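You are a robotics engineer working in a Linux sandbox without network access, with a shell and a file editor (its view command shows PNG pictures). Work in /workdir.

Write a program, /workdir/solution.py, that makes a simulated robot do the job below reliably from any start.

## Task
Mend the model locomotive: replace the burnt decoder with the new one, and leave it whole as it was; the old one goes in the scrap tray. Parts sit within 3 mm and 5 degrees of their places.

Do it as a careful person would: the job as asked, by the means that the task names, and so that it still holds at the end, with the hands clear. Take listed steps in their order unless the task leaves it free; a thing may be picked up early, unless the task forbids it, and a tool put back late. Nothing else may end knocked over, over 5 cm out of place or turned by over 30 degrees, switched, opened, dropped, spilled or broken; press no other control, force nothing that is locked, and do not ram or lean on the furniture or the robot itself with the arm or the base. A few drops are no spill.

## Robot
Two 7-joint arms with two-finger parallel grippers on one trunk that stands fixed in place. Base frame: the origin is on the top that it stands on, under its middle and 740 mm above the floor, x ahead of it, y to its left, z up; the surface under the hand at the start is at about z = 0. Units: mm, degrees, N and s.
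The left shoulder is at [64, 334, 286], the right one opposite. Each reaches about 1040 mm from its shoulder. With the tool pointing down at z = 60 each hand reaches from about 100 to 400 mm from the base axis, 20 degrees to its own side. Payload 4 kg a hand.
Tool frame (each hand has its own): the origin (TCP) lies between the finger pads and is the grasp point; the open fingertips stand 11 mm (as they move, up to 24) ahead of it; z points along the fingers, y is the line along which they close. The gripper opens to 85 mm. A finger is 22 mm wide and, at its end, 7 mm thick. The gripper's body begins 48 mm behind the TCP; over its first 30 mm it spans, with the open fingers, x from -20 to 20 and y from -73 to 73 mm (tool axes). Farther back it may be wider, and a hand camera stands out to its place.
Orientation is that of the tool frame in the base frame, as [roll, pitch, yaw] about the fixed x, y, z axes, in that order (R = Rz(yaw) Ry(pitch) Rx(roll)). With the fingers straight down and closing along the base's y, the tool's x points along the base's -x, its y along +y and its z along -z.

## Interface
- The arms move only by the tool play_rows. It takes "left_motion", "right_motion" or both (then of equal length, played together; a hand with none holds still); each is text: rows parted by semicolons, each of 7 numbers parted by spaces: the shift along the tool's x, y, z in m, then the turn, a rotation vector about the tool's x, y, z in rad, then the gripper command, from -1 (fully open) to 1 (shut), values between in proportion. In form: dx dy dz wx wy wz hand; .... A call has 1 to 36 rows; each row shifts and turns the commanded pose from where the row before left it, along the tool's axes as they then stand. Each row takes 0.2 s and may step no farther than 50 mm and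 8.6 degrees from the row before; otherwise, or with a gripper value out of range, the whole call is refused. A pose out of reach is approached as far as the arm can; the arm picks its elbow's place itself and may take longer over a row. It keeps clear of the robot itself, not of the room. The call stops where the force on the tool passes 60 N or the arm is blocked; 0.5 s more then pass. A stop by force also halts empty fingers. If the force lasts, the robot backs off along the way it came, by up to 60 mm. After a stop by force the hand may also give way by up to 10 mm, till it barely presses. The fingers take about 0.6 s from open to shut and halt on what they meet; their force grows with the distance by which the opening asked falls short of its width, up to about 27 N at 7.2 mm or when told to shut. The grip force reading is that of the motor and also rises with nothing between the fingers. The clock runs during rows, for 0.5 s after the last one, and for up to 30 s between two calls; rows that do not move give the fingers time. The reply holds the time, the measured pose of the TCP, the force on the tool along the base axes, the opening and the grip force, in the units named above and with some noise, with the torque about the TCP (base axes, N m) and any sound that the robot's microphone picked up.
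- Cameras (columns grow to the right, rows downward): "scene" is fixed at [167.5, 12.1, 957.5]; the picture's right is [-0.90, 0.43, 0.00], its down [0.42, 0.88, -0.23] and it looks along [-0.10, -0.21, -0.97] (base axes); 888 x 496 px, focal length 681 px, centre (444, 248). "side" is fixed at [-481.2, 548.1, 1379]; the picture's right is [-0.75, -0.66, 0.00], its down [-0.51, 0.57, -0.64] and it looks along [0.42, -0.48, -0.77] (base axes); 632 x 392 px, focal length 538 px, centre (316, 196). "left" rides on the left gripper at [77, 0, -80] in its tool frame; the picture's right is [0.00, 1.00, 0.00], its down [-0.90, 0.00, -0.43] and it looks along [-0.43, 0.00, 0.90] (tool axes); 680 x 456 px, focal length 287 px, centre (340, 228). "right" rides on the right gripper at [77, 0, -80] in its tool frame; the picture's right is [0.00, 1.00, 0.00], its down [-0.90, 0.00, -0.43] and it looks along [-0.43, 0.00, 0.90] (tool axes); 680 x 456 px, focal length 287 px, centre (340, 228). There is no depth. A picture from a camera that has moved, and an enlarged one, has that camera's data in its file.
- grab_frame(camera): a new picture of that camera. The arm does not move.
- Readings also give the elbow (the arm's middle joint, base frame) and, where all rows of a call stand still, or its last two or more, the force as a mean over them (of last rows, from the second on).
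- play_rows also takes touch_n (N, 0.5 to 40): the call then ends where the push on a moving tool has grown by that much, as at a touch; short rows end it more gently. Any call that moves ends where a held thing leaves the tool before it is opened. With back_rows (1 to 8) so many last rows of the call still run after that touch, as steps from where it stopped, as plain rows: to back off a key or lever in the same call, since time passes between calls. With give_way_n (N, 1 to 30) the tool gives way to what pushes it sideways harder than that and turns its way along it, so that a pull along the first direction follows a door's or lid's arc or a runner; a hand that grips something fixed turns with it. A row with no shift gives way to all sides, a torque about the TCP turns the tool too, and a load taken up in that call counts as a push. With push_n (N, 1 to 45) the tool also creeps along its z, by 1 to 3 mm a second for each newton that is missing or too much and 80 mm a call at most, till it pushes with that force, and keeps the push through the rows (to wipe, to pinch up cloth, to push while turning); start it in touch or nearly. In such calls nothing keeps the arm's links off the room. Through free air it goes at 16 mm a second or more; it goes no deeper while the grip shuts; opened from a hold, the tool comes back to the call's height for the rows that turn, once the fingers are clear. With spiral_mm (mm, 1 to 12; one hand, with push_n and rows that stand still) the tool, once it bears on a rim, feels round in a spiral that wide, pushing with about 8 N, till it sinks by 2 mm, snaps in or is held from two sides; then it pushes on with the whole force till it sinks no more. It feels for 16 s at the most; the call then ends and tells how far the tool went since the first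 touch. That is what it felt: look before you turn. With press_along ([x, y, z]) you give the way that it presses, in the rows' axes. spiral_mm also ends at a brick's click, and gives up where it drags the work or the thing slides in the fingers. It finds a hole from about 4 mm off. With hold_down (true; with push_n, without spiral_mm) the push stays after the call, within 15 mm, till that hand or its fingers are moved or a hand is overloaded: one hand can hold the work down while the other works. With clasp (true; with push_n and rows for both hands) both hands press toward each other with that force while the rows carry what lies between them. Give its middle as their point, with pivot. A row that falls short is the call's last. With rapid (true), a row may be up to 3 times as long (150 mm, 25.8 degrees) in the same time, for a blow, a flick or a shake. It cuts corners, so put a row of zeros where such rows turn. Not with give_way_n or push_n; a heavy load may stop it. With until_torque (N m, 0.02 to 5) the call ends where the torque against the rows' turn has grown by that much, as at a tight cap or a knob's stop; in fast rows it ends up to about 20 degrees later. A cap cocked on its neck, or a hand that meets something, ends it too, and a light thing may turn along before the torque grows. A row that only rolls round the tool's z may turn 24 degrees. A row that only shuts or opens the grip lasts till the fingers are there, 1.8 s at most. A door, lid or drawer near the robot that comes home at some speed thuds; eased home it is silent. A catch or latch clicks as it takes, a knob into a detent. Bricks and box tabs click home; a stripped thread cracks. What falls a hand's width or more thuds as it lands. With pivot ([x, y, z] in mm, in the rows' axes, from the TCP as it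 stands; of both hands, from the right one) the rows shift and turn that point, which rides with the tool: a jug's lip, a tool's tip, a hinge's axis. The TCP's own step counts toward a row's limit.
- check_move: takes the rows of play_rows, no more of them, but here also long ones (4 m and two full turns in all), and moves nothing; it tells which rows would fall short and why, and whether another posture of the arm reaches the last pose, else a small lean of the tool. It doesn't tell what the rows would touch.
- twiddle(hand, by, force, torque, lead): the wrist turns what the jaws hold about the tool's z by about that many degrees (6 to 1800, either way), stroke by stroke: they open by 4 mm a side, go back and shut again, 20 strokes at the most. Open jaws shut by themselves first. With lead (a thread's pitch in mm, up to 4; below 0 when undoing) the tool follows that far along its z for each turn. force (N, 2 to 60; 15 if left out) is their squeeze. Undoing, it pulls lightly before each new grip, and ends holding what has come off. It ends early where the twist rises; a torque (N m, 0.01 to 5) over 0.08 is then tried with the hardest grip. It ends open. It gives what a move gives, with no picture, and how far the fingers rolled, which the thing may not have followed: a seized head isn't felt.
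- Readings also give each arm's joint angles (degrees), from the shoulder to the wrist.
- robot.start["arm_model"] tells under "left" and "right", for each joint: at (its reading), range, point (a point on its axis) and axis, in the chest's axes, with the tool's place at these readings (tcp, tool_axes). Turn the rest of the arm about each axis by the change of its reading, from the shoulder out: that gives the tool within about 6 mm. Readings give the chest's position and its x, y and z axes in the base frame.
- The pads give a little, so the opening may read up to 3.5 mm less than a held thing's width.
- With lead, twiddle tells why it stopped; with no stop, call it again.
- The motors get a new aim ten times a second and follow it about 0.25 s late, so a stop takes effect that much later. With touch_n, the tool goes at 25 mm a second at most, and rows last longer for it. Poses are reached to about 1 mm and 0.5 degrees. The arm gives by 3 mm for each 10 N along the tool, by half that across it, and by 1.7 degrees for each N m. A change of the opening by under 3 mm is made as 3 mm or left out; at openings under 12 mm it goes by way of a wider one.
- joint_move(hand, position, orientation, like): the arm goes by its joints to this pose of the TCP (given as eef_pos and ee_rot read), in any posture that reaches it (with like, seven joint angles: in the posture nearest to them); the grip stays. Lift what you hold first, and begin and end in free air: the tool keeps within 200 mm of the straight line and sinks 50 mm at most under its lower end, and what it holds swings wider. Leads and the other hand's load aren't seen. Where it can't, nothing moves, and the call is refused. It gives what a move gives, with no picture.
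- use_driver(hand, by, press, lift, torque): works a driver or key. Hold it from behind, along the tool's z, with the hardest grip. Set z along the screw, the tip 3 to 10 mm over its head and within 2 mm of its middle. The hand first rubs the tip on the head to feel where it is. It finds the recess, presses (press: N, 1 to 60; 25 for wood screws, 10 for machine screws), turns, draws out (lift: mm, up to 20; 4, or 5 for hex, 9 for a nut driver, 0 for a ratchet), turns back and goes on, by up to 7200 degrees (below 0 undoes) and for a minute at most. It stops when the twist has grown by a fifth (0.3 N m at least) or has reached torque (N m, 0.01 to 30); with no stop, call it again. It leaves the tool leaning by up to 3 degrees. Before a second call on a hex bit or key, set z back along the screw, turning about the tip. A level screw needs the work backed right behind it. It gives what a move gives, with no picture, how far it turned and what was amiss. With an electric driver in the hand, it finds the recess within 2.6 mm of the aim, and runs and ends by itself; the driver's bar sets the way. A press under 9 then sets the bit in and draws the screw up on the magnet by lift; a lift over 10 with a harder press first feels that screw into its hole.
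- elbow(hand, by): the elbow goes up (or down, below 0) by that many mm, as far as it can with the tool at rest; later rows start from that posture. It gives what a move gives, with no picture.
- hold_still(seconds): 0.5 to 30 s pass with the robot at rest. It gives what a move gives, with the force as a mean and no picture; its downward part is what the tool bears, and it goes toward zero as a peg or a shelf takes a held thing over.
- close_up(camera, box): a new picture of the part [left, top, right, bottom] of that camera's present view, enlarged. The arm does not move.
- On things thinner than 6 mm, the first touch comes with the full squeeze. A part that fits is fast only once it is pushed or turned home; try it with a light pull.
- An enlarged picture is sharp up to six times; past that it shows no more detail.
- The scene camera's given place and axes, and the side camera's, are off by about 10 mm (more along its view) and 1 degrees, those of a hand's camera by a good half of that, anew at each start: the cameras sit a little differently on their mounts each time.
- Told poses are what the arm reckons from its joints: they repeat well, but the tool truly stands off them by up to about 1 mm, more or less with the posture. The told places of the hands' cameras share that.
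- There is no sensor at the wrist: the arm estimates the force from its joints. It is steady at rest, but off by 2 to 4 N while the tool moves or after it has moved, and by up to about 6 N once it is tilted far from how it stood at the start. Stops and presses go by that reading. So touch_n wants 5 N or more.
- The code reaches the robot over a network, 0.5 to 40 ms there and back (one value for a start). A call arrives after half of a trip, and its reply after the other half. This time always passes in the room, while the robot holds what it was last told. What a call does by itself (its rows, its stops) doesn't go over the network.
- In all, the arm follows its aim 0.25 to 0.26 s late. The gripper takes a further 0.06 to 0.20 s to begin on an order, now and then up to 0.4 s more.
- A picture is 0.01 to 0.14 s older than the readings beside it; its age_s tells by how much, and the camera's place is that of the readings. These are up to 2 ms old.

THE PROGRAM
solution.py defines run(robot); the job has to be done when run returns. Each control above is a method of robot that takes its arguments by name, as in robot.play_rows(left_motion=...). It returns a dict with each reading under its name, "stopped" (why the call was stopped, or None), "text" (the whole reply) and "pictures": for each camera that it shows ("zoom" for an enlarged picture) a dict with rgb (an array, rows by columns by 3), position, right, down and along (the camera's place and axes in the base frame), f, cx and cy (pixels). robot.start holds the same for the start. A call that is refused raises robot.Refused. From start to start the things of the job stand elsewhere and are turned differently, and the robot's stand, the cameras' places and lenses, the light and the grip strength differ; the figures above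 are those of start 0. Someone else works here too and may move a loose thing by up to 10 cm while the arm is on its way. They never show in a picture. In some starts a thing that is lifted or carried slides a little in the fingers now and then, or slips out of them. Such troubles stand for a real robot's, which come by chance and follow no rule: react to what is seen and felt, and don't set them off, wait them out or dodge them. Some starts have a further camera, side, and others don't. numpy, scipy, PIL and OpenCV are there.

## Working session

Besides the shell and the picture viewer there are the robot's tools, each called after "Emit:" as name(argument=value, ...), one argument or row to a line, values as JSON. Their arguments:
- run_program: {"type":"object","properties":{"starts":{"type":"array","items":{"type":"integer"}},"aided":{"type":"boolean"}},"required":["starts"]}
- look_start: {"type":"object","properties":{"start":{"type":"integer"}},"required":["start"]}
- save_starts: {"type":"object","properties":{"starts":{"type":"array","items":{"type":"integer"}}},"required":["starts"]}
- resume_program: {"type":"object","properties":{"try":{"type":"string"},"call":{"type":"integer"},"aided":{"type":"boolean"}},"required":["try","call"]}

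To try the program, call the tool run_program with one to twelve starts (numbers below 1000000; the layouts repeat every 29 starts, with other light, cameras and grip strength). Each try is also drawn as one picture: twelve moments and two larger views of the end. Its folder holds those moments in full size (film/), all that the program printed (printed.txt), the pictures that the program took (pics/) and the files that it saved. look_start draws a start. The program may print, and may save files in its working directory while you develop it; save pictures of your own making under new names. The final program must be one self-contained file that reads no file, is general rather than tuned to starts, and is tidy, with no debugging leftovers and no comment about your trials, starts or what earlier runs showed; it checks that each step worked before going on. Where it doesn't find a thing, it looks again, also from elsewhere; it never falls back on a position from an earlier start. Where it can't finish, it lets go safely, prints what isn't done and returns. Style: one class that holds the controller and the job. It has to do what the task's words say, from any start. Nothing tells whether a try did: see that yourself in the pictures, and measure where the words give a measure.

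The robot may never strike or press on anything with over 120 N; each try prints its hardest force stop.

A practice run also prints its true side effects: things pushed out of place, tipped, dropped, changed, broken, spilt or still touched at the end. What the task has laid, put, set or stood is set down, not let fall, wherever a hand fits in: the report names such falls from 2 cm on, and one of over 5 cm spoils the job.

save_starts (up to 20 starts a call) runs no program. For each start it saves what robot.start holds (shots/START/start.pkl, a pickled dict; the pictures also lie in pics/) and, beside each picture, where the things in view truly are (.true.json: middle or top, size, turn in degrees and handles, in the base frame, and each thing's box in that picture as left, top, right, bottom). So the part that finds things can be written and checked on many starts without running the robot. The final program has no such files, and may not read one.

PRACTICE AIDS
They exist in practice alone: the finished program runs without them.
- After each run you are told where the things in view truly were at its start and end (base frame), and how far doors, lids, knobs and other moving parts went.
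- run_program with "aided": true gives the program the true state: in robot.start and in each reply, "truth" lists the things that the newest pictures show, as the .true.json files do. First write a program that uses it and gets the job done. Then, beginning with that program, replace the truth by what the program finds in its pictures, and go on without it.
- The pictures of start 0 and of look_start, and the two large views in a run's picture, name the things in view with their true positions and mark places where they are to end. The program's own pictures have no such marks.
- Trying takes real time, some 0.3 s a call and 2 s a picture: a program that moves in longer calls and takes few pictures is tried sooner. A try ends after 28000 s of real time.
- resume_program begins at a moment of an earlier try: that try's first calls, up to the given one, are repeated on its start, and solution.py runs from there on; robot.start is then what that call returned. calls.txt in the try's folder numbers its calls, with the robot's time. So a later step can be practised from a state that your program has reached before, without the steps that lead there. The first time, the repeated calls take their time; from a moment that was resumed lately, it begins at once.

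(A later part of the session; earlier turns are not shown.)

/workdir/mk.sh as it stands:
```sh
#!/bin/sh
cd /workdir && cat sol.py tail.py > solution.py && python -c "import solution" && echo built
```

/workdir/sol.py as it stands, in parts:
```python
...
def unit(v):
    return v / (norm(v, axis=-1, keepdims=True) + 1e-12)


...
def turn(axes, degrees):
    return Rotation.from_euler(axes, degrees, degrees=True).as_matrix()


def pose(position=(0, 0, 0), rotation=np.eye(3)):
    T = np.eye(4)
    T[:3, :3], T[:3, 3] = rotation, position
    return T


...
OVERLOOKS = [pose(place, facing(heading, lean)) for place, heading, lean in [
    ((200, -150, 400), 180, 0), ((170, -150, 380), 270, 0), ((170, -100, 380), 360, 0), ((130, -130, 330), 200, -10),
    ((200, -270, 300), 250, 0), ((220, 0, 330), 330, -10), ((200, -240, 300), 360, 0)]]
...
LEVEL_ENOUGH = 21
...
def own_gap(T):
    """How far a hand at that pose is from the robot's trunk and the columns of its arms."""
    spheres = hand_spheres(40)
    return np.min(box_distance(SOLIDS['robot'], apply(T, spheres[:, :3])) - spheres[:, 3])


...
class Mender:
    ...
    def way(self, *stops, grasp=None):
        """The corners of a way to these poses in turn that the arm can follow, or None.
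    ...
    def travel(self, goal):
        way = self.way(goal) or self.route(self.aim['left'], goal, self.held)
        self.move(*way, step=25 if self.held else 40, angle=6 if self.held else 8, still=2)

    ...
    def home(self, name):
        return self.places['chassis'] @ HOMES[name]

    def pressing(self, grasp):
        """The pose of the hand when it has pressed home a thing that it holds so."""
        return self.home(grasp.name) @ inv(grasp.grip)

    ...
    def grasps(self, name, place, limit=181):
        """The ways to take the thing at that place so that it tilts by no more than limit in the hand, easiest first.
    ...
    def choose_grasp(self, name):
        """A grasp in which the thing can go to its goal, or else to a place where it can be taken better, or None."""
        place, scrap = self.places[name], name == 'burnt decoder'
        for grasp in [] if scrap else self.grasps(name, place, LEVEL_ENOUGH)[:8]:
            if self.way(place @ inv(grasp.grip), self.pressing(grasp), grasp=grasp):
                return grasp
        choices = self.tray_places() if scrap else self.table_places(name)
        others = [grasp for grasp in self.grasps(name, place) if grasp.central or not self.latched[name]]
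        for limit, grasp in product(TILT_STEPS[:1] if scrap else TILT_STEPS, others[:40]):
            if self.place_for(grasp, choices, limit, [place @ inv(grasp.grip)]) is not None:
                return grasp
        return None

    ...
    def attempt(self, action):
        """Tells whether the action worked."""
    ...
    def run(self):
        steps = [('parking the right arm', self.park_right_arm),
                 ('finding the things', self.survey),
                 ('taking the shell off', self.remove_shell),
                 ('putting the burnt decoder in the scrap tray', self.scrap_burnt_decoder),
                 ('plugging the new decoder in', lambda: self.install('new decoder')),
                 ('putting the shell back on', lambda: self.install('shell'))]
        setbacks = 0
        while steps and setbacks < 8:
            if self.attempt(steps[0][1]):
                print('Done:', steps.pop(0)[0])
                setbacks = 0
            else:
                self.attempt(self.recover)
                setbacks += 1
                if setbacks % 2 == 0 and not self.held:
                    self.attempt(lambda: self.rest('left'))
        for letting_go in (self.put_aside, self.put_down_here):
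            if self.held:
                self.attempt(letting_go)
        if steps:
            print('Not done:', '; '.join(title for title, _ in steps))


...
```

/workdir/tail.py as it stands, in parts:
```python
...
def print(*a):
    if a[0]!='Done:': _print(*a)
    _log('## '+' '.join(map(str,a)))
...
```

```bash
cd /workdir && for d in runs/052_*; do echo "== $d"; grep -E "Setback|Not done|Done" $d/printed.txt | tr '\n' '|' | cut -c1-400; echo; grep -c snap $d/log.txt; done; cat lg.sh
```

```text
== runs/052_start209

2
== runs/052_start210

2
== runs/052_start211

2
== runs/052_start212

2
== runs/052_start213

2
== runs/052_start214

2
== runs/052_start215

2
== runs/052_start216

2
#!/bin/sh
# lg.sh run [from-pattern] [n] [all]
f=$(ls -d /workdir/runs/$1 | head -1)/log.txt
awk -v p="${2:-.}" '$0~p{on=1} on' $f | { if [ -n "$4" ]; then cat; else grep -E '^E|^##|heard|stopped|reach,|check '; fi; } | sed 's/stopped in row \([0-9]*\) (left hand): the force on the tool changed by as much as was asked.*/TOUCH row \1/; s/; the commanded pose.*//; s/ truth / tr/; s/\.0,/,/g; s/\.0\]/]/g; s/left hand would fall short: //; s/; no clear posture.*//; s/; another posture.*/ ALT/;s/ decoder//' | awk '/ check /{c++; if(c>2) next} !/ check /{if(c>2) print "   ...",c,"checks"; c=0} {print}' | cut -c1-175 | head -${3:-40}
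```

```bash
cd /workdir && for d in runs/052_*; do echo "== $d"; grep -E "Setback|Not done|Done" $d/log.txt | sed 's/^.*Done: /D:/' | tr '\n' '|' | cut -c1-500; echo; done; cat runs/052_start209/printed.txt; cat tail.py | head -120
```

```text
== runs/052_start209
D:parking the right arm|D:finding the things|D:taking the shell off|D:putting the burnt decoder in the scrap tray|D:plugging the new decoder in|D:putting the shell back on|

== runs/052_start210
D:parking the right arm|D:finding the things|D:taking the shell off|D:putting the burnt decoder in the scrap tray|D:plugging the new decoder in|D:putting the shell back on|

== runs/052_start211
D:parking the right arm|D:finding the things|D:taking the shell off|D:putting the burnt decoder in the scrap tray|D:plugging the new decoder in|D:putting the shell back on|

== runs/052_start212
D:parking the right arm|D:finding the things|D:taking the shell off|D:putting the burnt decoder in the scrap tray|D:plugging the new decoder in|D:putting the shell back on|

== runs/052_start213
D:parking the right arm|D:finding the things|D:taking the shell off|D:putting the burnt decoder in the scrap tray|D:plugging the new decoder in|D:putting the shell back on|

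== runs/052_start214
D:parking the right arm|D:finding the things|D:taking the shell off|D:putting the burnt decoder in the scrap tray|D:plugging the new decoder in|D:putting the shell back on|

== runs/052_start215
D:parking the right arm|D:finding the things|D:taking the shell off|D:putting the burnt decoder in the scrap tray|D:plugging the new decoder in|D:putting the shell back on|

== runs/052_start216
D:parking the right arm|D:finding the things|D:taking the shell off|D:putting the burnt decoder in the scrap tray|D:plugging the new decoder in|D:putting the shell back on|

calls 195 checks 56 pics 40 sim 285 real 640 cpu 76


# ---- development logging (not part of the final program)
import pickle as _pk, time as _tm, traceback as _tb, os as _os
_LOG = []
def _six(T): return np.r_[T[:3,3],Rotation.from_matrix(T[:3,:3]).as_euler('xyz',degrees=True)]
def _f(v,n=1): return '['+' '.join(('%.'+str(n)+'f')%x for x in v)+']'
def _log(s): _LOG.append(s)
class _Proxy:
    def __init__(s, r): s.r=r; s.start=r.start; s.Refused=r.Refused; s.n=0; s.truth={}; s.checks=0; s.t=0; s.t0=_tm.time()
    def __getattr__(s, name):
        f=getattr(s.r,name)
        def call(**k):
            s.n+=1
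            if _tm.time()-s.t0>1700: raise TimeoutError('watchdog')
            try: o=f(**k)
            except s.Refused as e:
                _log('%3d   %s REFUSED %s'%(s.n,name,str(e)[:200])); raise
            for t in o.get('truth') or []: s.truth[t['name']]=t
            extra=' | '.join(l[:300] for l in o['text'].split('\n') if l and not l.startswith(('left_','right_','chest','time_s','left joints','right joints')))
            if name=='check_move':
                s.checks+=1
                if 'every row is in reach' not in extra: _log('%3d   check %s'%(s.n,extra[:170]))
            elif 'left_eef_pos' in o:
                s.t=o['time_s']; rows=k.get('left_motion','').count(';')+1
                _log('%3d   t%.0f %s%d %s %s F%s w%.1f %s %s'%(s.n,s.t,name[0],rows,_f(o['left_eef_pos']),_f(o['left_ee_rot']),_f(o['left_wrist_force']),o['left_gripper_width'],'T%g'%k['touch_n'] if 'touch_n' in k else '',extra))
            return o
        return call
def _draw(M,thing,T,view,label):
    im=np.ascontiguousarray(view.rgb[:,:,::-1].clip(0,255).astype(np.uint8))
    local=inv(M.camera(view))@T; allp=project(view,local,thing.corners)[0]
    lo,hi=allp.min(0).clip(0,view.size),allp.max(0).clip(0,view.size); c=(lo+hi)/2; k=max(680/view.size[0],min(4,(np.array([680,456])/(hi-lo+100)).min())); o=c-np.array([680,456])/k/2
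    im=cv2.warpAffine(im,np.array([[k,0,-o[0]*k],[0,k,-o[1]*k]],float),(680,456),flags=cv2.INTER_CUBIC)
    P=lambda u:tuple(int(round(a*8)) for a in np.clip((u-o)*k,-3000,3000))
    for b in allp.reshape(-1,8,2):
        for i in range(8):
            for j in (1,2,4):
                if not i&j: cv2.line(im,P(b[i]),P(b[i|j]),(0,255,0),1,cv2.LINE_AA,3)
    m=M.match_edges(thing,T,view,.6)
    if m:
        for p in m.pixels: cv2.circle(im,P(p),9,(255,0,255),-1,cv2.LINE_AA,3)
    cv2.putText(im,label,(5,20),0,.6,(0,255,255),2); return im
_TN={'shell':'locomotive shell','chassis':'locomotive chassis','new decoder':'new decoder','burnt decoder':'burnt decoder','tray':'scrap tray','pad':'antistatic pad','leaflet':'locomotive leaflet'}
class _Dev(Mender):
    def __init__(s,robot):
        s.all=[]; s.ov=[]; s.events=[]; super().__init__(robot)
    def view(s,p):
        v=super().view(p); v.raw=p['rgb']; return v
    def look(s,*a,**k):
        v=super().look(*a,**k); v.id=len(s.all); v.truth=dict(s.robot.truth); v.call=s.robot.n; v.raw=cv2.imencode('.png',v.raw)[1].tobytes(); s.all.append(v)
        if len(s.all)>14: s.all[-14]=Bag(**{k:x for k,x in vars(s.all[-14]).items() if k not in('rgb','masks')})
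        return v
    def tr(s,name):
        t=s.robot.truth.get(_TN[name])
        return ' truth %s y%s t%s'%(t['centre'],t['yaw'],t['tilt']) if t else ''
    def note(s,what,name,T,views,extra=''):
        n=len(s.events); s.events.append(dict(what=what,name=name,T=T,views=[v.id for v in views],mount=s.mount_error.copy(),places=dict(s.places),held=s.held and dict(vars(s.held))))
        _log('E%d %s %s %s v%s %s%s'%(n,what,name,_f(_six(T)) if T is not None else None,[v.id for v in views],extra,s.tr(name)))
        if T is not None and name in MODELS:
            for v in views[-2:]: s.ov.append(('%02d_%d'%(n,v.id),cv2.imencode('.jpg',_draw(s,MODELS[name],T,v,'E%d %s %s v%d'%(n,what,name,v.id)))[1].tobytes()))
    def fit(s,*a,**k):
        r=super().fit(*a,**k); s.share=r[1]; s.fitted=r[0]
        if k.get('calibrate'): s.note('cal','shell',r[0],a[3],'share %.2f mount %s'%(r[1],_f(s.mount_error,2)))
        return r
    def search(s,name,views,*a,**k):
        t=_tm.process_time(); r=super().search(name,views,*a,**k); s.note('search',name,r[0],views,'like %.2f cpu %.0f'%(r[1],_tm.process_time()-t)); return r
    def find_flat(s,name,views,*a,**k):
        r=super().find_flat(name,views,*a,**k); s.note('flat',name,s.places.get(name),views,str(r)); return r
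    def fit_tray(s,prior,views):
        r=super().fit_tray(prior,views)
        if len(views)==1: s.note('traycheck','tray',r[0],views,'share %.2f'%r[1])
        return r
    def pick(s,g):
        _log('## pick %s w%d tool %s'%(g.name,g.width,_f(_six(s.places[g.name]@inv(g.grip)),0))); return super().pick(g)
    def track(s,name,*a,**k):
        try: return super().track(name,*a,**k)
        finally: s.note('track',name,s.fitted,s.all[-1:],'share %.2f'%s.share)
    def track_chassis(s,views,*a,**k):
        try: return super().track_chassis(views,*a,**k)
        finally: s.note('board','chassis',s.fitted,views,'share %.2f'%s.share)
    def check_grip(s,*a,**k):
        n=s.held.name
        try: return super().check_grip(*a,**k)
        finally:
            if s.held: s.note('grip',n,s.tool()@s.held.grip,s.all[-1:],'in hand %s'%(_f(_six(s.held.grip@pose(rotation=facing(0))))))
_print=print
def print(*a):
    if a[0]!='Done:': _print(*a)
    _log('## '+' '.join(map(str,a)))
def run(robot):
    P=_Proxy(robot); M=_Dev(P); t0=_tm.time()
    try: M.run()
    except Exception: print(_tb.format_exc()[-500:])
    _print('calls',P.n,'checks',P.checks,'pics',len(M.all),'sim',round(P.t),'real',round(_tm.time()-t0),'cpu',round(_tm.process_time()))
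    open('log.txt','w').write('\n'.join(_LOG)+'\n')
    _pk.dump(dict(views=[{k:x for k,x in vars(v).items() if k not in('rgb','masks')} for v in M.all],events=M.events,ov=dict(M.ov),balance=M.balance,clutter=M.clutter),open('dev.pkl','wb'))
def _resumed(robot, folder, ev, start, opening):
    P=_Proxy(robot); now=robot.start; P.start=_pk.load(open('/workdir/shots/%d/start.pkl'%(start%29),'rb')); M=_Dev(P)
    D=_pk.load(open('/workdir/runs/%s/dev.pkl'%folder,'rb')); e=D['events'][ev]
    M.reading=now; M.aim={h:M.tool(h) for h in M.aim}; M.opening['left']=opening; M.balance=D['balance']; M.mount_error=e['mount']; M.places=e['places']; M.clutter=D['clutter'] if isinstance(D['clutter'],dict) else {75:D['clutter']}; M.held=e['held'] and Bag(**e['held'])
    for v in D['views'][:3]:
        v=dict(v); v['rgb']=cv2.GaussianBlur(cv2.imdecode(np.frombuffer(v['raw'],np.uint8),1).astype(np.float32),(0,0),1); v['masks']={}; M.overviews.append(Bag(**v))
    return P,M
def _dump(M):
    open('log.txt','w').write('\n'.join(_LOG)+'\n')
    _pk.dump(dict(views=[{k:x for k,x in vars(v).items() if k not in('rgb','masks')} for v in M.all],events=M.events,ov=dict(M.ov),balance=M.balance,clutter=M.clutter),open('dev.pkl','wb'))
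```

View /workdir/runs/052_start215/film.png

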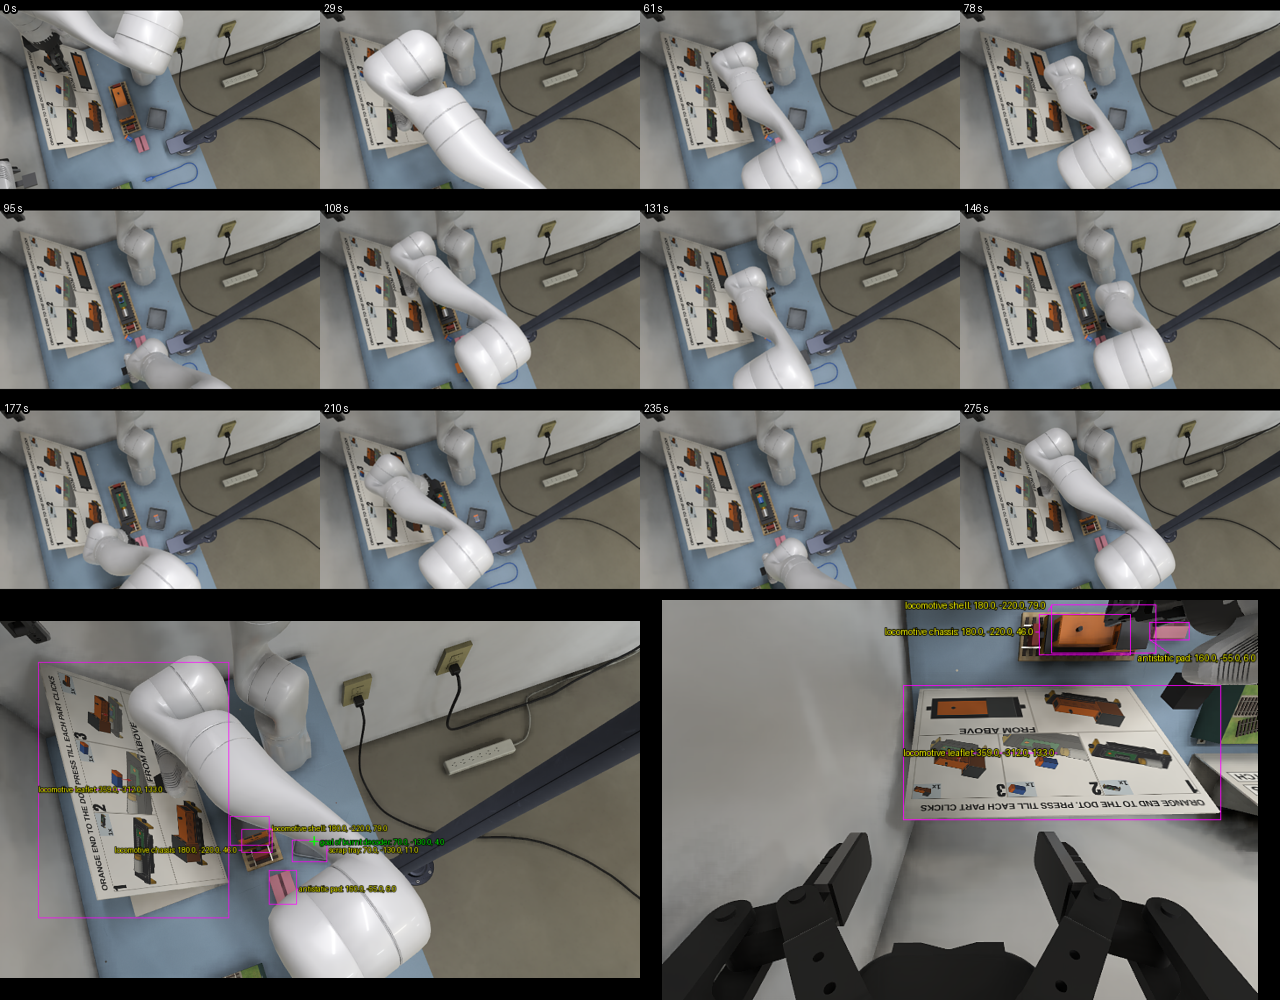

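Emit:
run_program(
  starts=[217,218,219,220,221,222,223,224],
  aided=false,
)

```text
start 217: the program ran to its end; ended at 302 s after 204 calls; force stops 0; side effects: none; picture: runs/053_start217/film.png
truly, at the start (base frame, mm): new decoder middle [42.0, -239.0, 10.0], turned 141.0 degrees; locomotive shell middle [180.0, -220.0, 79.0], turned -90.0 degrees; scrap top [81.0, -107.0, 4.0], turned -1.0 degrees; locomotive leaflet middle [381.0, -215.0, 133.0], turned -87.0 degrees; locomotive chassis middle [180.0, -220.0, 46.0], turned -90.0 degrees; wiring chart middle [469.0, 295.0, 145.0], turned -90.0 degrees; scrap tray middle [81.0, -107.0, 11.0], turned -1.0 degrees; antistatic pad middle [160.0, -55.0, 6.0], turned -90.0 degrees
truly, at the end (base frame, mm): new decoder middle [180.0, -242.0, 64.0], turned -90.0 degrees; locomotive shell middle [180.0, -221.0, 79.0], turned -90.0 degrees; burnt decoder middle [81.0, -109.0, 14.0], turned -90.0 degrees; scrap top [81.0, -107.0, 4.0], turned -1.0 degrees; locomotive chassis middle [180.0, -222.0, 46.0], turned -90.0 degrees; locomotive leaflet middle [381.0, -215.0, 133.0], turned -87.0 degrees; scrap tray middle [81.0, -107.0, 11.0], turned -1.0 degrees; antistatic pad middle [160.0, -55.0, 6.0], turned -90.0 degrees; blue plug middle [179.0, 80.0, 7.0], turned -90.0 degrees; blue lead middle [65.0, 109.0, 3.0]; blue plug middle [179.0, 138.0, 7.0], turned -90.0 degrees
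Setback: the arm fell short of its aim
Setback: the arm fell short of its aim
calls 204 checks 61 pics 41 sim 302 real 739 cpu 77

start 218: the program ran to its end; ended at 259 s after 188 calls; force stops 0; side effects: none; picture: runs/053_start218/film.png
truly, at the start (base frame, mm): new decoder middle [98.0, -66.0, 10.0], turned 88.0 degrees; locomotive shell middle [180.0, -220.0, 79.0], turned -90.0 degrees; scrap top [70.0, -163.0, 4.0], turned -99.0 degrees; locomotive leaflet middle [406.0, -173.0, 133.0], turned -89.0 degrees; locomotive chassis middle [180.0, -220.0, 46.0], turned -90.0 degrees; antistatic pad middle [160.0, -55.0, 6.0], turned -90.0 degrees; wiring chart middle [469.0, 295.0, 145.0], turned -90.0 degrees
truly, at the end (base frame, mm): new decoder middle [180.0, -240.0, 64.0], turned -89.0 degrees; locomotive shell middle [180.0, -220.0, 79.0], turned -90.0 degrees; burnt decoder middle [72.0, -165.0, 14.0], turned -129.0 degrees; scrap top [70.0, -163.0, 4.0], turned -99.0 degrees; locomotive chassis middle [180.0, -220.0, 46.0], turned -89.0 degrees; scrap tray middle [70.0, -163.0, 11.0], turned -99.0 degrees; locomotive leaflet middle [406.0, -173.0, 133.0], turned -89.0 degrees; antistatic pad middle [160.0, -55.0, 6.0], turned -90.0 degrees; blue plug middle [179.0, 80.0, 7.0], turned -90.0 degrees; blue lead middle [65.0, 109.0, 3.0]; blue plug middle [179.0, 138.0, 7.0], turned -90.0 degrees
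calls 188 checks 56 pics 42 sim 259 real 663 cpu 65

start 219: the program ran to its end; ended at 325 s after 229 calls; force stops 0; side effects: none; picture: runs/053_start219/film.png
truly, at the start (base frame, mm): new decoder middle [134.0, -8.0, 8.0], turned -116.0 degrees; locomotive shell middle [180.0, -220.0, 79.0], turned -90.0 degrees; scrap top [66.0, -175.0, 4.0], turned -88.0 degrees; locomotive leaflet middle [355.0, -241.0, 133.0], turned -98.0 degrees; wiring chart middle [469.0, 295.0, 145.0], turned -90.0 degrees; locomotive chassis middle [180.0, -220.0, 46.0], turned -90.0 degrees
truly, at the end (base frame, mm): new decoder middle [180.0, -240.0, 64.0], turned -90.0 degrees; locomotive shell middle [180.0, -219.0, 79.0], turned -90.0 degrees; burnt decoder middle [67.0, -177.0, 14.0], turned -148.0 degrees; scrap top [66.0, -175.0, 4.0], turned -88.0 degrees; locomotive chassis middle [180.0, -220.0, 46.0], turned -90.0 degrees; locomotive leaflet middle [355.0, -241.0, 133.0], turned -98.0 degrees; scrap tray middle [66.0, -175.0, 11.0], turned -88.0 degrees; antistatic pad middle [176.0, -34.0, 6.0], turned -76.0 degrees; blue plug middle [179.0, 80.0, 7.0], turned -90.0 degrees; blue lead middle [65.0, 109.0, 3.0]; blue plug middle [179.0, 138.0, 7.0], turned -90.0 degrees
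calls 229 checks 67 pics 48 sim 325 real 803 cpu 95

start 220: the program ran to its end; ended at 273 s after 192 calls; force stops 0; side effects: none; picture: runs/053_start220/film.png
truly, at the start (base frame, mm): new decoder middle [257.0, -197.0, 10.0], turned -23.0 degrees; locomotive shell middle [180.0, -220.0, 79.0], turned -90.0 degrees; scrap top [68.0, -171.0, 4.0], turned -131.0 degrees; locomotive leaflet middle [400.0, -289.0, 133.0], turned -88.0 degrees; locomotive chassis middle [180.0, -220.0, 46.0], turned -90.0 degrees; antistatic pad middle [160.0, -55.0, 6.0], turned -90.0 degrees; blue plug middle [179.0, 80.0, 7.0], turned -90.0 degrees
truly, at the end (base frame, mm): new decoder middle [180.0, -241.0, 64.0], turned -90.0 degrees; locomotive shell middle [180.0, -220.0, 79.0], turned -90.0 degrees; burnt decoder middle [70.0, -171.0, 14.0], turned -131.0 degrees; scrap top [68.0, -171.0, 4.0], turned -131.0 degrees; locomotive chassis middle [180.0, -221.0, 46.0], turned -90.0 degrees; scrap tray middle [68.0, -171.0, 11.0], turned -131.0 degrees; locomotive leaflet middle [400.0, -289.0, 133.0], turned -88.0 degrees; antistatic pad middle [160.0, -55.0, 6.0], turned -90.0 degrees; blue plug middle [179.0, 80.0, 7.0], turned -90.0 degrees; blue lead middle [65.0, 109.0, 3.0]; blue plug middle [179.0, 138.0, 7.0], turned -90.0 degrees
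calls 192 checks 56 pics 42 sim 273 real 707 cpu 82

start 221: the program ran to its end; ended at 311 s after 229 calls; force stops 0; side effects: none; picture: runs/053_start221/film.png
truly, at the start (base frame, mm): new decoder middle [244.0, -43.0, 10.0], turned -99.0 degrees; locomotive shell middle [180.0, -220.0, 79.0], turned -90.0 degrees; scrap top [75.0, -176.0, 4.0], turned 55.0 degrees; locomotive leaflet middle [412.0, -281.0, 133.0], turned -86.0 degrees; locomotive chassis middle [180.0, -220.0, 46.0], turned -90.0 degrees; wiring chart middle [469.0, 295.0, 145.0], turned -90.0 degrees
truly, at the end (base frame, mm): new decoder middle [179.0, -240.0, 64.0], turned -90.0 degrees; locomotive shell middle [180.0, -219.0, 79.0], turned -90.0 degrees; burnt decoder middle [75.0, -176.0, 14.0], turned -35.0 degrees; scrap top [75.0, -176.0, 4.0], turned 55.0 degrees; locomotive chassis middle [180.0, -220.0, 46.0], turned -90.0 degrees; scrap tray middle [75.0, -176.0, 11.0], turned 55.0 degrees; locomotive leaflet middle [412.0, -281.0, 133.0], turned -86.0 degrees; antistatic pad middle [160.0, -55.0, 6.0], turned -90.0 degrees; blue plug middle [179.0, 80.0, 7.0], turned -90.0 degrees; blue lead middle [65.0, 109.0, 3.0]; blue plug middle [179.0, 138.0, 7.0], turned -90.0 degrees
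Setback: the new decoder is not where it was
calls 229 checks 69 pics 49 sim 311 real 754 cpu 92

start 222: the program ran to its end; ended at 301 s after 212 calls; force stops 0; side effects: none; picture: runs/053_start222/film.png
truly, at the start (base frame, mm): new decoder middle [151.0, -94.0, 15.0], turned 57.0 degrees; locomotive shell middle [180.0, -220.0, 79.0], turned -90.0 degrees; scrap top [92.0, -195.0, 4.0], turned 175.0 degrees; locomotive leaflet middle [403.0, -279.0, 133.0], turned -85.0 degrees; wiring chart middle [469.0, 295.0, 145.0], turned -90.0 degrees
truly, at the end (base frame, mm): new decoder middle [179.0, -240.0, 64.0], turned -90.0 degrees; locomotive shell middle [179.0, -219.0, 79.0], turned -90.0 degrees; burnt decoder middle [93.0, -197.0, 14.0], turned 25.0 degrees; scrap top [92.0, -195.0, 4.0], turned 175.0 degrees; locomotive chassis middle [179.0, -219.0, 46.0], turned -90.0 degrees; scrap tray middle [92.0, -195.0, 11.0], turned 175.0 degrees; locomotive leaflet middle [403.0, -279.0, 133.0], turned -85.0 degrees; antistatic pad middle [161.0, -52.0, 6.0], turned -90.0 degrees; blue plug middle [179.0, 80.0, 7.0], turned -90.0 degrees; blue lead middle [65.0, 109.0, 3.0]; blue plug middle [179.0, 138.0, 7.0], turned -90.0 degrees
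calls 212 checks 58 pics 44 sim 301 real 736 cpu 73

start 223: the program ran to its end; ended at 269 s after 193 calls; force stops 0; side effects: none; picture: runs/053_start223/film.png
truly, at the start (base frame, mm): new decoder middle [220.0, -34.0, 10.0], turned -7.0 degrees; locomotive shell middle [180.0, -220.0, 79.0], turned -90.0 degrees; scrap top [80.0, -215.0, 4.0], turned -22.0 degrees; locomotive leaflet middle [405.0, -231.0, 133.0], turned -82.0 degrees; wiring chart middle [469.0, 295.0, 145.0], turned -90.0 degrees
truly, at the end (base frame, mm): new decoder middle [180.0, -239.0, 64.0], turned -90.0 degrees; locomotive shell middle [180.0, -218.0, 79.0], turned -90.0 degrees; burnt decoder middle [86.0, -204.0, 14.0], turned 38.0 degrees; scrap top [80.0, -215.0, 4.0], turned -22.0 degrees; locomotive chassis middle [180.0, -219.0, 46.0], turned -90.0 degrees; scrap tray middle [80.0, -215.0, 11.0], turned -22.0 degrees; locomotive leaflet middle [405.0, -231.0, 133.0], turned -82.0 degrees; antistatic pad middle [160.0, -55.0, 6.0], turned -90.0 degrees; blue plug middle [179.0, 80.0, 7.0], turned -90.0 degrees; blue lead middle [65.0, 109.0, 3.0]; blue plug middle [179.0, 138.0, 7.0], turned -90.0 degrees
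calls 193 checks 56 pics 42 sim 269 real 697 cpu 72

start 224: the program ran to its end; ended at 281 s after 196 calls; force stops 0; side effects: none; picture: runs/053_start224/film.png
truly, at the start (base frame, mm): new decoder middle [236.0, -132.0, 10.0], turned 66.0 degrees; locomotive shell middle [180.0, -219.0, 79.0], turned -90.0 degrees; scrap top [65.0, -125.0, 4.0], turned 98.0 degrees; locomotive leaflet middle [407.0, -174.0, 133.0], turned -86.0 degrees; locomotive chassis middle [180.0, -220.0, 46.0], turned -90.0 degrees; antistatic pad middle [160.0, -55.0, 6.0], turned -90.0 degrees; wiring chart middle [469.0, 295.0, 145.0], turned -90.0 degrees; blue plug middle [178.0, 80.0, 7.0], turned -90.0 degrees
truly, at the end (base frame, mm): new decoder middle [180.0, -240.0, 64.0], turned -91.0 degrees; locomotive shell middle [180.0, -219.0, 79.0], turned -91.0 degrees; burnt decoder middle [65.0, -127.0, 14.0], turned -82.0 degrees; scrap top [65.0, -125.0, 4.0], turned 98.0 degrees; locomotive chassis middle [180.0, -220.0, 46.0], turned -91.0 degrees; scrap tray middle [65.0, -125.0, 11.0], turned 98.0 degrees; locomotive leaflet middle [407.0, -174.0, 133.0], turned -86.0 degrees; antistatic pad middle [160.0, -55.0, 6.0], turned -90.0 degrees; blue plug middle [178.0, 80.0, 7.0], turned -90.0 degrees; blue lead middle [65.0, 109.0, 3.0]; blue plug middle [178.0, 138.0, 7.0], turned -90.0 degrees
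calls 196 checks 56 pics 42 sim 281 real 744 cpu 75
```

```bash
cd /workdir && grep -n -B6 -A8 "Setback" runs/053_start217/log.txt | cut -c1-210 | head -60
```

```text
109-143   t220 p11 [180.9 -245.5 95.9] [179.4 18.9 -87.8] F[-2.5 -0.1 3.4] w18.1 T6 stopped in row 9 (left hand): the force on the tool changed by as much as was asked; the commanded pose now lies on the row's 
110-144   t228 p3 [179.6 -245.7 87.6] [-179.2 19.2 -90.1] F[-0.5 -1.5 2.7] w18.1  left hand out of reach, approached as far as the arm can: row 3 (row 3: the arm would meet the robot's body; short by 0.0 mm and
111-145   t230 p5 [179.6 -245.8 87.6] [-179.1 19.3 -90.1] F[-0.9 1.4 10.5] w18.1 T17 
112-146   t232 p2 [179.6 -245.8 87.5] [-179.2 19.2 -90.1] F[-0.8 0.3 6.3] w18.1  
113-147   t233 p1 [179.6 -245.8 87.4] [-179.1 19.2 -90.1] F[-0.2 -1.2 2.1] w24.8  
114-148   t234 p7 [179.7 -245.8 87.5] [-179.1 19.2 -90.1] F[-0.2 -1.2 2.2] w24.8 T40 left hand out of reach, approached as far as the arm can: row 1 (row 1: the arm would meet the other arm; short by 7.0 mm and
115:## Setback: the arm fell short of its aim
116-149   t235 h1 [179.7 -245.8 87.5] [-179.1 19.2 -90.1] F[-0.2 -1.3 2.3] w24.8  
117-150   t236 p5 [179.6 -245.8 87.5] [-179.1 19.2 -90.1] F[-0.2 -1.2 2.1] w24.8  left hand out of reach, approached as far as the arm can: row 1 (row 1: the arm would meet the other arm; short by 9.0 mm and 0.
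118:## Setback: the arm fell short of its aim
119-151   t237 p1 [179.6 -245.8 87.5] [-179.1 19.2 -90.1] F[-0.2 -1.2 2.2] w54.0  
120-154   t241 p12 [181.1 -244.3 164.7] [179.9 0.0 -45.3] F[-2.1 -0.4 2.3] w54.0  
121-158   t244 p14 [181.0 -244.7 164.5] [180.0 -0.1 44.5] F[-1.6 0.0 2.4] w54.0  
122-E28 search new decoder [180.2 -241.6 63.9 1.6 -0.3 -89.5] v[29, 30] like 0.79 cpu 3
123-E29 board chassis [180.6 -221.3 51.0 -0.0 0.0 -90.2] v[29, 30] share 0.85
124-## Done: plugging the new decoder in
125-162   t250 p9 [152.8 28.3 147.4] [180.0 0.0 44.5] F[-1.3 -0.3 2.9] w54.0  
126-166   t254 p14 [152.8 27.2 147.6] [-179.9 0.1 -45.3] F[-1.7 -0.4 3.1] w54.0  
```

```bash
cd /workdir && ./lg.sh '053_start219' '.' 70
```

```text
## Done: parking the right arm
E0 flat leaflet [262.0 -230.0 0.0 0.0 26.8 -8] v[0, 1, 2] True
E1 search shell [179.7 -217.6 51.5 -2.4 0.3 -89.5] v[0, 1, 2] like 0.84 cpu 4
E2 cal shell [179.0 -220.7 51.0 0.0 0.1 -90] v[0, 1, 2, 3, 4, 5] share 0.84 mount [-3.35 0.94 -3.13 0.31 0.77 0.34]
E3 cal shell [179.1 -220.7 51.0 0.1 0.1 -90] v[0, 1, 2, 3, 4, 5] share 0.84 mount [-3.31 1.08 -3.11 0.34 0.75 0.38]
E4 flat leaflet [258.0 -232.0 0.0 0.0 26.8 -8] v[0, 1, 2] True
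E5 flat pad [176.0 -34.0 0.0 0.0 0.0 104] v[0, 1, 2] True
E6 flat tray [66.3 -176.7 0.0 0.0 0.0 92.3] v[0, 1, 2] True
E7 search new [130.0 -6.3 7.6 -45.9 2.6 -112.1] v[0, 1, 2] like 0.66 cpu 15
## Done: finding the things
E8 search shell [179.5 -220.9 51.7 -0.0 0.1 -90] v[6, 7] like 0.92 cpu 1
## pick shell w38 tool [179 -224 78 180 0 -90]
E9 track shell [179.4 -220.9 51.5 -0.0 -0.2 -90.1] v[8] share 0.95
E10 track shell [179.4 -220.9 51.2 0.1 0.0 -90.2] v[9] share 0.93
 47   t80 p6 [179.4 -223.3 93.3] [-179.9 0.1 -90.3] F[1.7 -1.4 0.1] w38.1  head pan, tilt: [-9.6, 69.2] | heard: pop
E11 grip shell [179.3 -221.2 120.0 0.3 0.0 -90.1] v[10] in hand [-2.4 0.4 28.5 0.2 0.1 -0.2]
E12 grip shell [239.4 -19.8 35.4 -0.1 -0.1 -90.1] v[11] in hand [-2.5 0.4 28.4 0.2 0.1 -0.2]
## Done: taking the shell off
E13 search burnt [178.7 -240.9 64.5 -1.5 -0.1 -89.4] v[12, 13] like 0.70 cpu 11
E14 board chassis [179.3 -220.8 51.2 -0.0 -0.4 -90.3] v[12, 13] share 0.83
## pick burnt w18 tool [179 -241 87 180 -0 -90]
E15 track burnt [179.3 -240.8 64.7 0.0 -0.2 -90.5] v[14] share 0.80
E16 track burnt [179.0 -241.0 64.7 -0.1 -0.2 -90] v[15] share 0.75
 81   t132 p13 [179.4 -236.2 95.6] [-180.0 -9.1 -89.8] F[0.9 -0.6 0] w17.9  head pan, tilt: [-9.6, 69.2] | heard: pop
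E17 grip burnt [179.0 -238.3 103.3 -0.1 -8.9 -90.1] v[16] in hand [-0.8 0.3 22.5 -0.1 -0.2 0.3]
E18 grip burnt [67.8 -176.9 49.1 0.6 -0.7 -146.7] v[17] in hand [-1.2 -0.4 23.1 0.4 0.5 -0.4]
E19 traycheck tray [65.0 -176.8 0.0 0.0 0.0 92.5] v[18] share 0.78
E20 search burnt [66.1 -177.1 15.1 -3.3 0.7 -147.6] v[19, 20] like 0.81 cpu 12
## Done: putting the burnt in the scrap tray
E21 search new [133.6 -8.7 8.7 41.3 -0.5 -115.6] v[21, 22] like 0.81 cpu 4
113   check row 9, 10, 11 (row 9: joint 4 at its end (1 is at the shoulder); short by 6.0 mm and 22.0 degrees
## pick new w30 tool [131 -7 30 180 -1 -26]
E22 track new [132.9 -8.4 7.9 41.3 -0.1 -116] v[23] share 0.80
E23 track new [132.8 -8.3 8.0 41.1 0.0 -115.5] v[24] share 0.75
E24 grip new [132.7 -8.5 38.9 43.6 -0.7 -116.9] v[25] in hand [2.4 0.7 20.6 42.6 1.0 91.3]
126   check row 6, 7, 8 (row 6: joint 4 at its end (1 is at the shoulder); short by 7.0 mm and 22.0 degrees
E25 grip new [136.5 44.8 43.8 41.8 0.3 -105.1] v[26] in hand [2.4 0.8 20.6 42.6 1.0 91.4]
133   t212 p5 [134.1 45.6 29.6] [-179.2 0.6 -13.8] F[1.3 -0.7 2.1] w30.4 T6 head pan, tilt: [-9.6, 69.2] | TOUCH row 5
E26 grip new [136.2 44.6 8.9 42.0 -0.2 -105.2] v[27] in hand [2.5 0.8 20.6 42.6 1.0 91.4]
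E27 search new [136.2 44.4 8.1 40.9 -0.1 -104.6] v[28, 29] like 0.86 cpu 3
## pick new w30 tool [128 47 30 180 -21 -15]
E28 track new [136.0 44.6 7.8 40.7 -0.1 -105] v[30] share 0.90
E29 track new [135.5 44.4 7.5 40.5 0.1 -104.7] v[31] share 0.97
E30 grip new [135.0 44.3 36.5 41.4 0.2 -104.8] v[32] in hand [-0.2 1.0 24.1 21.1 0.1 90.1]
E31 board chassis [179.6 -220.6 51.5 -0.9 -0.1 -90.4] v[33] share 0.96
E32 grip new [162.9 -241.1 125.0 -0.1 -0.5 -90.2] v[34] in hand [-0.3 1.1 24.0 21.1 0.1 90.1]
E33 grip new [180.4 -240.4 93.1 -0.9 -0.3 -90.3] v[35] in hand [-0.3 0.9 24.0 21.1 0.1 90.1]
168   t249 p11 [189.6 -239.8 92.7] [179.8 22.0 -0.3] F[1.6 0.1 1] w30.1 T6 head pan, tilt: [-9.6, 69.2] | TOUCH row 10
169   t255 p3 [186.4 -239.3 85.5] [179.8 22.3 -0.5] F[1.8 1.0 0] w30.1  the left tool went since the first touch: [-3.1, 0.5, -7.1] | head pan, tilt: [-9.6, 69.2] | heard: sna
E34 search new [179.0 -240.2 65.1 -2.3 -0.9 -90] v[36, 37] like 0.88 cpu 4
E35 board chassis [179.2 -219.8 51.4 -0.1 -0.4 -90.6] v[36, 37] share 0.93
## Done: plugging the new in
E36 search shell [239.1 -20.1 1.3 -0.6 0.3 -90] v[38, 39] like 0.90 cpu 3
## pick shell w38 tool [239 -23 28 179 0 -90]
E37 track shell [239.3 -19.7 0.5 -0.1 -0.0 -90.1] v[40] share 0.95
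E38 track shell [239.3 -19.9 0.5 0.0 -0.0 -89.9] v[41] share 0.92
E39 grip shell [238.4 -21.0 11.7 0.1 -9.2 -90.2] v[42] in hand [-1.7 0.5 45.1 0.2 9.3 0.3]
E40 board chassis [178.9 -219.4 49.6 0.1 0.2 -90.7] v[43] share 1.00
E41 grip shell [179.9 -147.0 111.0 -0.3 -0.4 -90.8] v[44] in hand [-1.7 0.5 45.0 0.2 9.3 0.2]
E42 grip shell [179.9 -218.9 79.4 -0.2 0.0 -90.7] v[45] in hand [-1.8 0.5 45.0 0.2 9.4 0.2]
217   t313 p13 [179.5 -229.5 94.8] [179.8 9.4 -90.5] F[-0.1 6.7 24.2] w38.1 T30 head pan, tilt: [-9.6, 69.2] | heard: snap
E43 search shell [179.5 -220.7 51.6 0.4 0.2 -90.5] v[46, 47] like 0.92 cpu 1
## Done: putting the shell back on
```

```bash
cd /workdir && sed -n '96,115p' runs/053_start217/log.txt | cut -c1-420; cat > t50.py <<'E'
import glob,re,numpy as np
from sol import *
rows=[]
for f in sorted(glob.glob('runs/04[2-9]*/log.txt')+glob.glob('runs/05*/log.txt')):
    for l in open(f):
        m=re.match(r'\s*(\d+)\s+t(\d+) p\d+ \[(.*?)\] \[(.*?)\]',l)
        if m:
            T=pose([float(x) for x in m[3].split()],turn('xyz',[float(x) for x in m[4].split()]))
            rows.append((own_gap(T),'would meet' in l,f[5:-8],m[1],m[3],m[4]))
rows.sort()
for r in rows[:400]:
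    if r[1] or r[0]<25: print('%.0f'%r[0],*r[1:])
print([ (round(r[0]),r[2]) for r in rows if r[1]])
E
python t50.py | awk '{k=$3; if(c[k]++<4 || $2=="True") print}' | head -60
```

```text
127   t198 p2 [38.2 -235.5 31.6] [179.7 19.9 141.9] F[-1.1 0.4 1.6] w30.0  
128   t199 p1 [38.5 -235.6 31.6] [179.7 19.9 141.9] F[-1.2 0.2 1.7] w18.1  
129   t201 p6 [38.8 -235.2 61.7] [179.7 19.9 141.9] F[-0.8 0.4 1.2] w18.1  
E24 grip new decoder [43.9 -238.8 40.0 -0.2 -0.2 141.9] v[25] in hand [1.5 0.2 22.5 0.2 20.1 0.1]
133   t209 p36 [181.4 -229.6 148.1] [179.7 19.9 -89.5] F[-0.8 -1.0 2.0] w18.1  
134   t210 p2 [181.6 -229.5 148.4] [179.7 19.8 -89.5] F[-0.8 -0.7 1.9] w18.1  
E25 board chassis [181.2 -220.6 51.8 0.0 0.3 -89.0] v[26] share 0.90
E26 grip new decoder [182.5 -224.7 124.9 0.4 1.3 -90.8] v[27] in hand [3.4 -1.1 23.8 1.2 18.5 1.5]
138   t213 p5 [181.3 -244.7 119.4] [179.4 18.8 -87.7] F[-2.7 0.3 1.2] w18.1  
E27 grip new decoder [181.9 -240.3 95.7 0.2 0.3 -89.0] v[28] in hand [3.5 -1.1 23.8 1.2 18.5 1.5]
140   t216 p5 [181.2 -244.9 101.1] [179.4 18.9 -87.7] F[-1.7 -0.1 1.6] w18.1  
141   t217 p2 [181.1 -244.9 100.0] [179.4 18.9 -87.7] F[-1.9 0.0 1.8] w18.1  
142   t218 p2 [181.2 -244.7 98.9] [179.4 18.9 -87.7] F[-1.9 -0.1 1.7] w18.1  
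143   t220 p11 [180.9 -245.5 95.9] [179.4 18.9 -87.8] F[-2.5 -0.1 3.4] w18.1 T6 stopped in row 9 (left hand): the force on the tool changed by as much as was asked; the commanded pose now lies on the row's line, as far along as the tool got
144   t228 p3 [179.6 -245.7 87.6] [-179.2 19.2 -90.1] F[-0.5 -1.5 2.7] w18.1  left hand out of reach, approached as far as the arm can: row 3 (row 3: the arm would meet the robot's body; short by 0.0 mm and 0.0 degrees) | the left tool went since the first touch: [-1.5, -0.1, -7.7] | heard: snap | stopped in row 3 (left hand): it sank and bears again, or is held from two sides; the commanded pose is now the measured 
145   t230 p5 [179.6 -245.8 87.6] [-179.1 19.3 -90.1] F[-0.9 1.4 10.5] w18.1 T17 
146   t232 p2 [179.6 -245.8 87.5] [-179.2 19.2 -90.1] F[-0.8 0.3 6.3] w18.1  
147   t233 p1 [179.6 -245.8 87.4] [-179.1 19.2 -90.1] F[-0.2 -1.2 2.1] w24.8  
148   t234 p7 [179.7 -245.8 87.5] [-179.1 19.2 -90.1] F[-0.2 -1.2 2.2] w24.8 T40 left hand out of reach, approached as far as the arm can: row 1 (row 1: the arm would meet the other arm; short by 7.0 mm and 0.0 degrees)
## Setback: the arm fell short of its aim
3 False 047_start208 69 86.7 -78.4 63.2 180.0 38.9 -136.0
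3 False 046_start202 195 41.9 -93.8 28.0 -179.8 19.9 -134.5
3 False 047_start208 63 87.4 -77.5 57.6 179.8 39.9 -135.5
3 False 046_start202 191 41.5 -93.6 27.9 -179.8 19.9 -134.0
3 False 047_start208 61 86.4 -78.3 59.7 179.9 38.9 -134.7
3 False 046_start202 196 41.6 -93.9 58.4 -179.8 19.9 -134.5
3 False 047_start208 68 86.9 -79.0 33.3 179.9 38.9 -136.1
4 False 046_start202 193 42.4 -94.3 27.0 -179.8 19.9 -134.0
4 False 053_start218 127 176.8 -240.4 116.2 178.8 4.6 -178.1
4 False 053_start218 130 176.5 -240.0 92.9 178.8 4.6 -178.1
4 False 053_start218 129 176.9 -240.2 98.0 178.8 4.6 -178.1
6 False 053_start218 135 177.8 -241.6 129.2 179.3 4.6 -179.2
8 False 053_start219 156 127.4 46.4 29.4 -179.8 -20.3 -14.7
8 False 053_start219 157 127.3 47.3 59.2 -179.7 -20.3 -14.7
9 False 052_start213 120 46.7 -78.4 32.7 -179.1 9.4 -95.6
9 False 052_start213 121 46.7 -78.4 32.7 -179.1 9.4 -95.6
9 False 053_start219 149 127.4 47.3 54.3 179.8 -20.9 -14.5
9 False 052_start213 119 47.7 -78.9 32.4 -179.1 9.4 -95.6
9 False 052_start213 118 47.7 -78.8 32.4 -179.2 9.4 -95.5
10 False 042_start126 127 45.1 -80.3 31.9 179.9 9.1 -95.6
10 False 053_start219 152 128.0 47.0 29.5 179.9 -20.9 -15.0
10 False 042_start126 126 45.1 -80.3 31.9 179.6 9.5 -95.7
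11 False 042_start126 124 45.9 -81.0 31.7 179.6 9.5 -95.7
14 False 042_start123 258 183.6 20.9 54.3 179.3 23.1 166.1
14 False 042_start123 259 183.7 21.0 29.4 179.3 23.1 166.1
14 False 042_start126 121 45.2 -80.2 56.8 179.6 9.5 -95.7
16 False 042_start123 256 183.8 21.2 54.3 179.8 22.2 165.8
16 False 053_start217 122 39.5 -235.9 31.2 179.7 19.9 141.9
16 False 053_start217 121 39.0 -235.9 56.0 179.7 19.9 141.9
17 False 053_start217 124 39.1 -235.7 32.7 179.7 19.9 141.9
17 False 053_start217 125 39.1 -235.7 32.6 179.7 19.9 141.9
17 False 052_start209 120 37.9 -237.9 33.8 179.8 19.0 136.9
17 False 052_start209 118 38.0 -237.7 33.5 -179.7 19.1 137.0
17 False 042_start123 262 184.9 20.9 30.2 -180.0 21.8 165.6
18 False 052_start209 117 37.7 -237.3 58.1 -179.6 19.1 137.0
18 False 052_start209 123 37.0 -237.8 64.1 179.9 19.1 136.9
18 False 042_start122 121 37.3 -237.3 62.9 -179.6 18.7 137.1
18 False 042_start122 115 37.7 -236.7 56.5 -179.6 18.7 137.1
18 False 042_start122 119 37.2 -237.0 33.6 -179.6 18.7 137.1
18 False 042_start122 120 37.2 -237.0 33.6 -179.6 18.7 137.1
19 True 053_start217 150 179.6 -245.8 87.5 -179.1 19.2 -90.1
19 True 053_start217 148 179.7 -245.8 87.5 -179.1 19.2 -90.1
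19 True 053_start217 144 179.6 -245.7 87.6 -179.2 19.2 -90.1
22 False 042_start114 82 86.6 -212.7 71.0 179.9 -0.1 38.2
22 False 042_start114 88 86.2 -211.8 35.8 -179.5 0.3 38.7
22 False 042_start114 90 86.2 -212.2 80.5 -179.6 0.3 38.7
22 False 042_start114 89 86.3 -212.2 80.6 -179.6 0.3 38.7
23 False 046_start201 105 82.1 -211.9 69.2 179.7 0.3 37.6
23 False 046_start201 93 82.9 -211.4 73.0 179.5 0.0 38.1
24 False 046_start201 102 83.0 -211.3 72.4 179.7 0.3 37.6
24 False 046_start204 56 59.1 -110.2 27.0 -180.0 -0.4 -14.8
24 False 046_start201 108 82.7 -211.6 40.1 179.8 0.8 37.6
24 False 046_start204 54 58.8 -110.4 30.6 -179.8 -0.2 -14.7
24 False 046_start204 173 58.4 -110.9 27.0 179.8 0.2 -14.7
24 False 046_start204 175 58.4 -111.0 27.2 179.8 0.2 -14.7
25 False 053_start222 71 177.7 -240.2 110.8 -179.4 -0.2 -89.9
[(19, '053_start217'), (19, '053_start217'), (19, '053_start217'), (35, '042_start125')]
```

```bash
cd /workdir && cp sol.py sol_f.py && python - <<'E'
s=open('sol.py').read()
old='''        for grasp in [] if scrap else self.grasps(name, place, LEVEL_ENOUGH)[:8]:
            if self.way(place @ inv(grasp.grip), self.pressing(grasp), grasp=grasp):
                return grasp
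'''
new='''        # Checked a little nearer to the right arm, the pressing pose leaves room to feel for the way in.
        leeway = pose([*8 * unit(self.shoulder * [1, -1] - self.home(name)[:2, 3]), 0])
        for grasp in [] if scrap else self.grasps(name, place, LEVEL_ENOUGH)[:8]:
            if self.way(place @ inv(grasp.grip), leeway @ self.pressing(grasp), grasp=grasp):
                return grasp
'''
assert old in s
s=s.replace(old,new)
old='''        if steps:
            print('Not done:', '; '.join(title for title, _ in steps))
'''
new='''        self.attempt(lambda: self.travel(OVERLOOKS[1]))
        if steps:
            print('Not done:', '; '.join(title for title, _ in steps))
'''
assert old in s
s=s.replace(old,new)
open('sol.py','w').write(s)
E
./mk.sh; python -c "print([(n,n%29) for n in range(225,262)])"
```

```text
built
[(225, 22), (226, 23), (227, 24), (228, 25), (229, 26), (230, 27), (231, 28), (232, 0), (233, 1), (234, 2), (235, 3), (236, 4), (237, 5), (238, 6), (239, 7), (240, 8), (241, 9), (242, 10), (243, 11), (244, 12), (245, 13), (246, 14), (247, 15), (248, 16), (249, 17), (250, 18), (251, 19), (252, 20), (253, 21), (254, 22), (255, 23), (256, 24), (257, 25), (258, 26), (259, 27), (260, 28), (261, 0)]
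```

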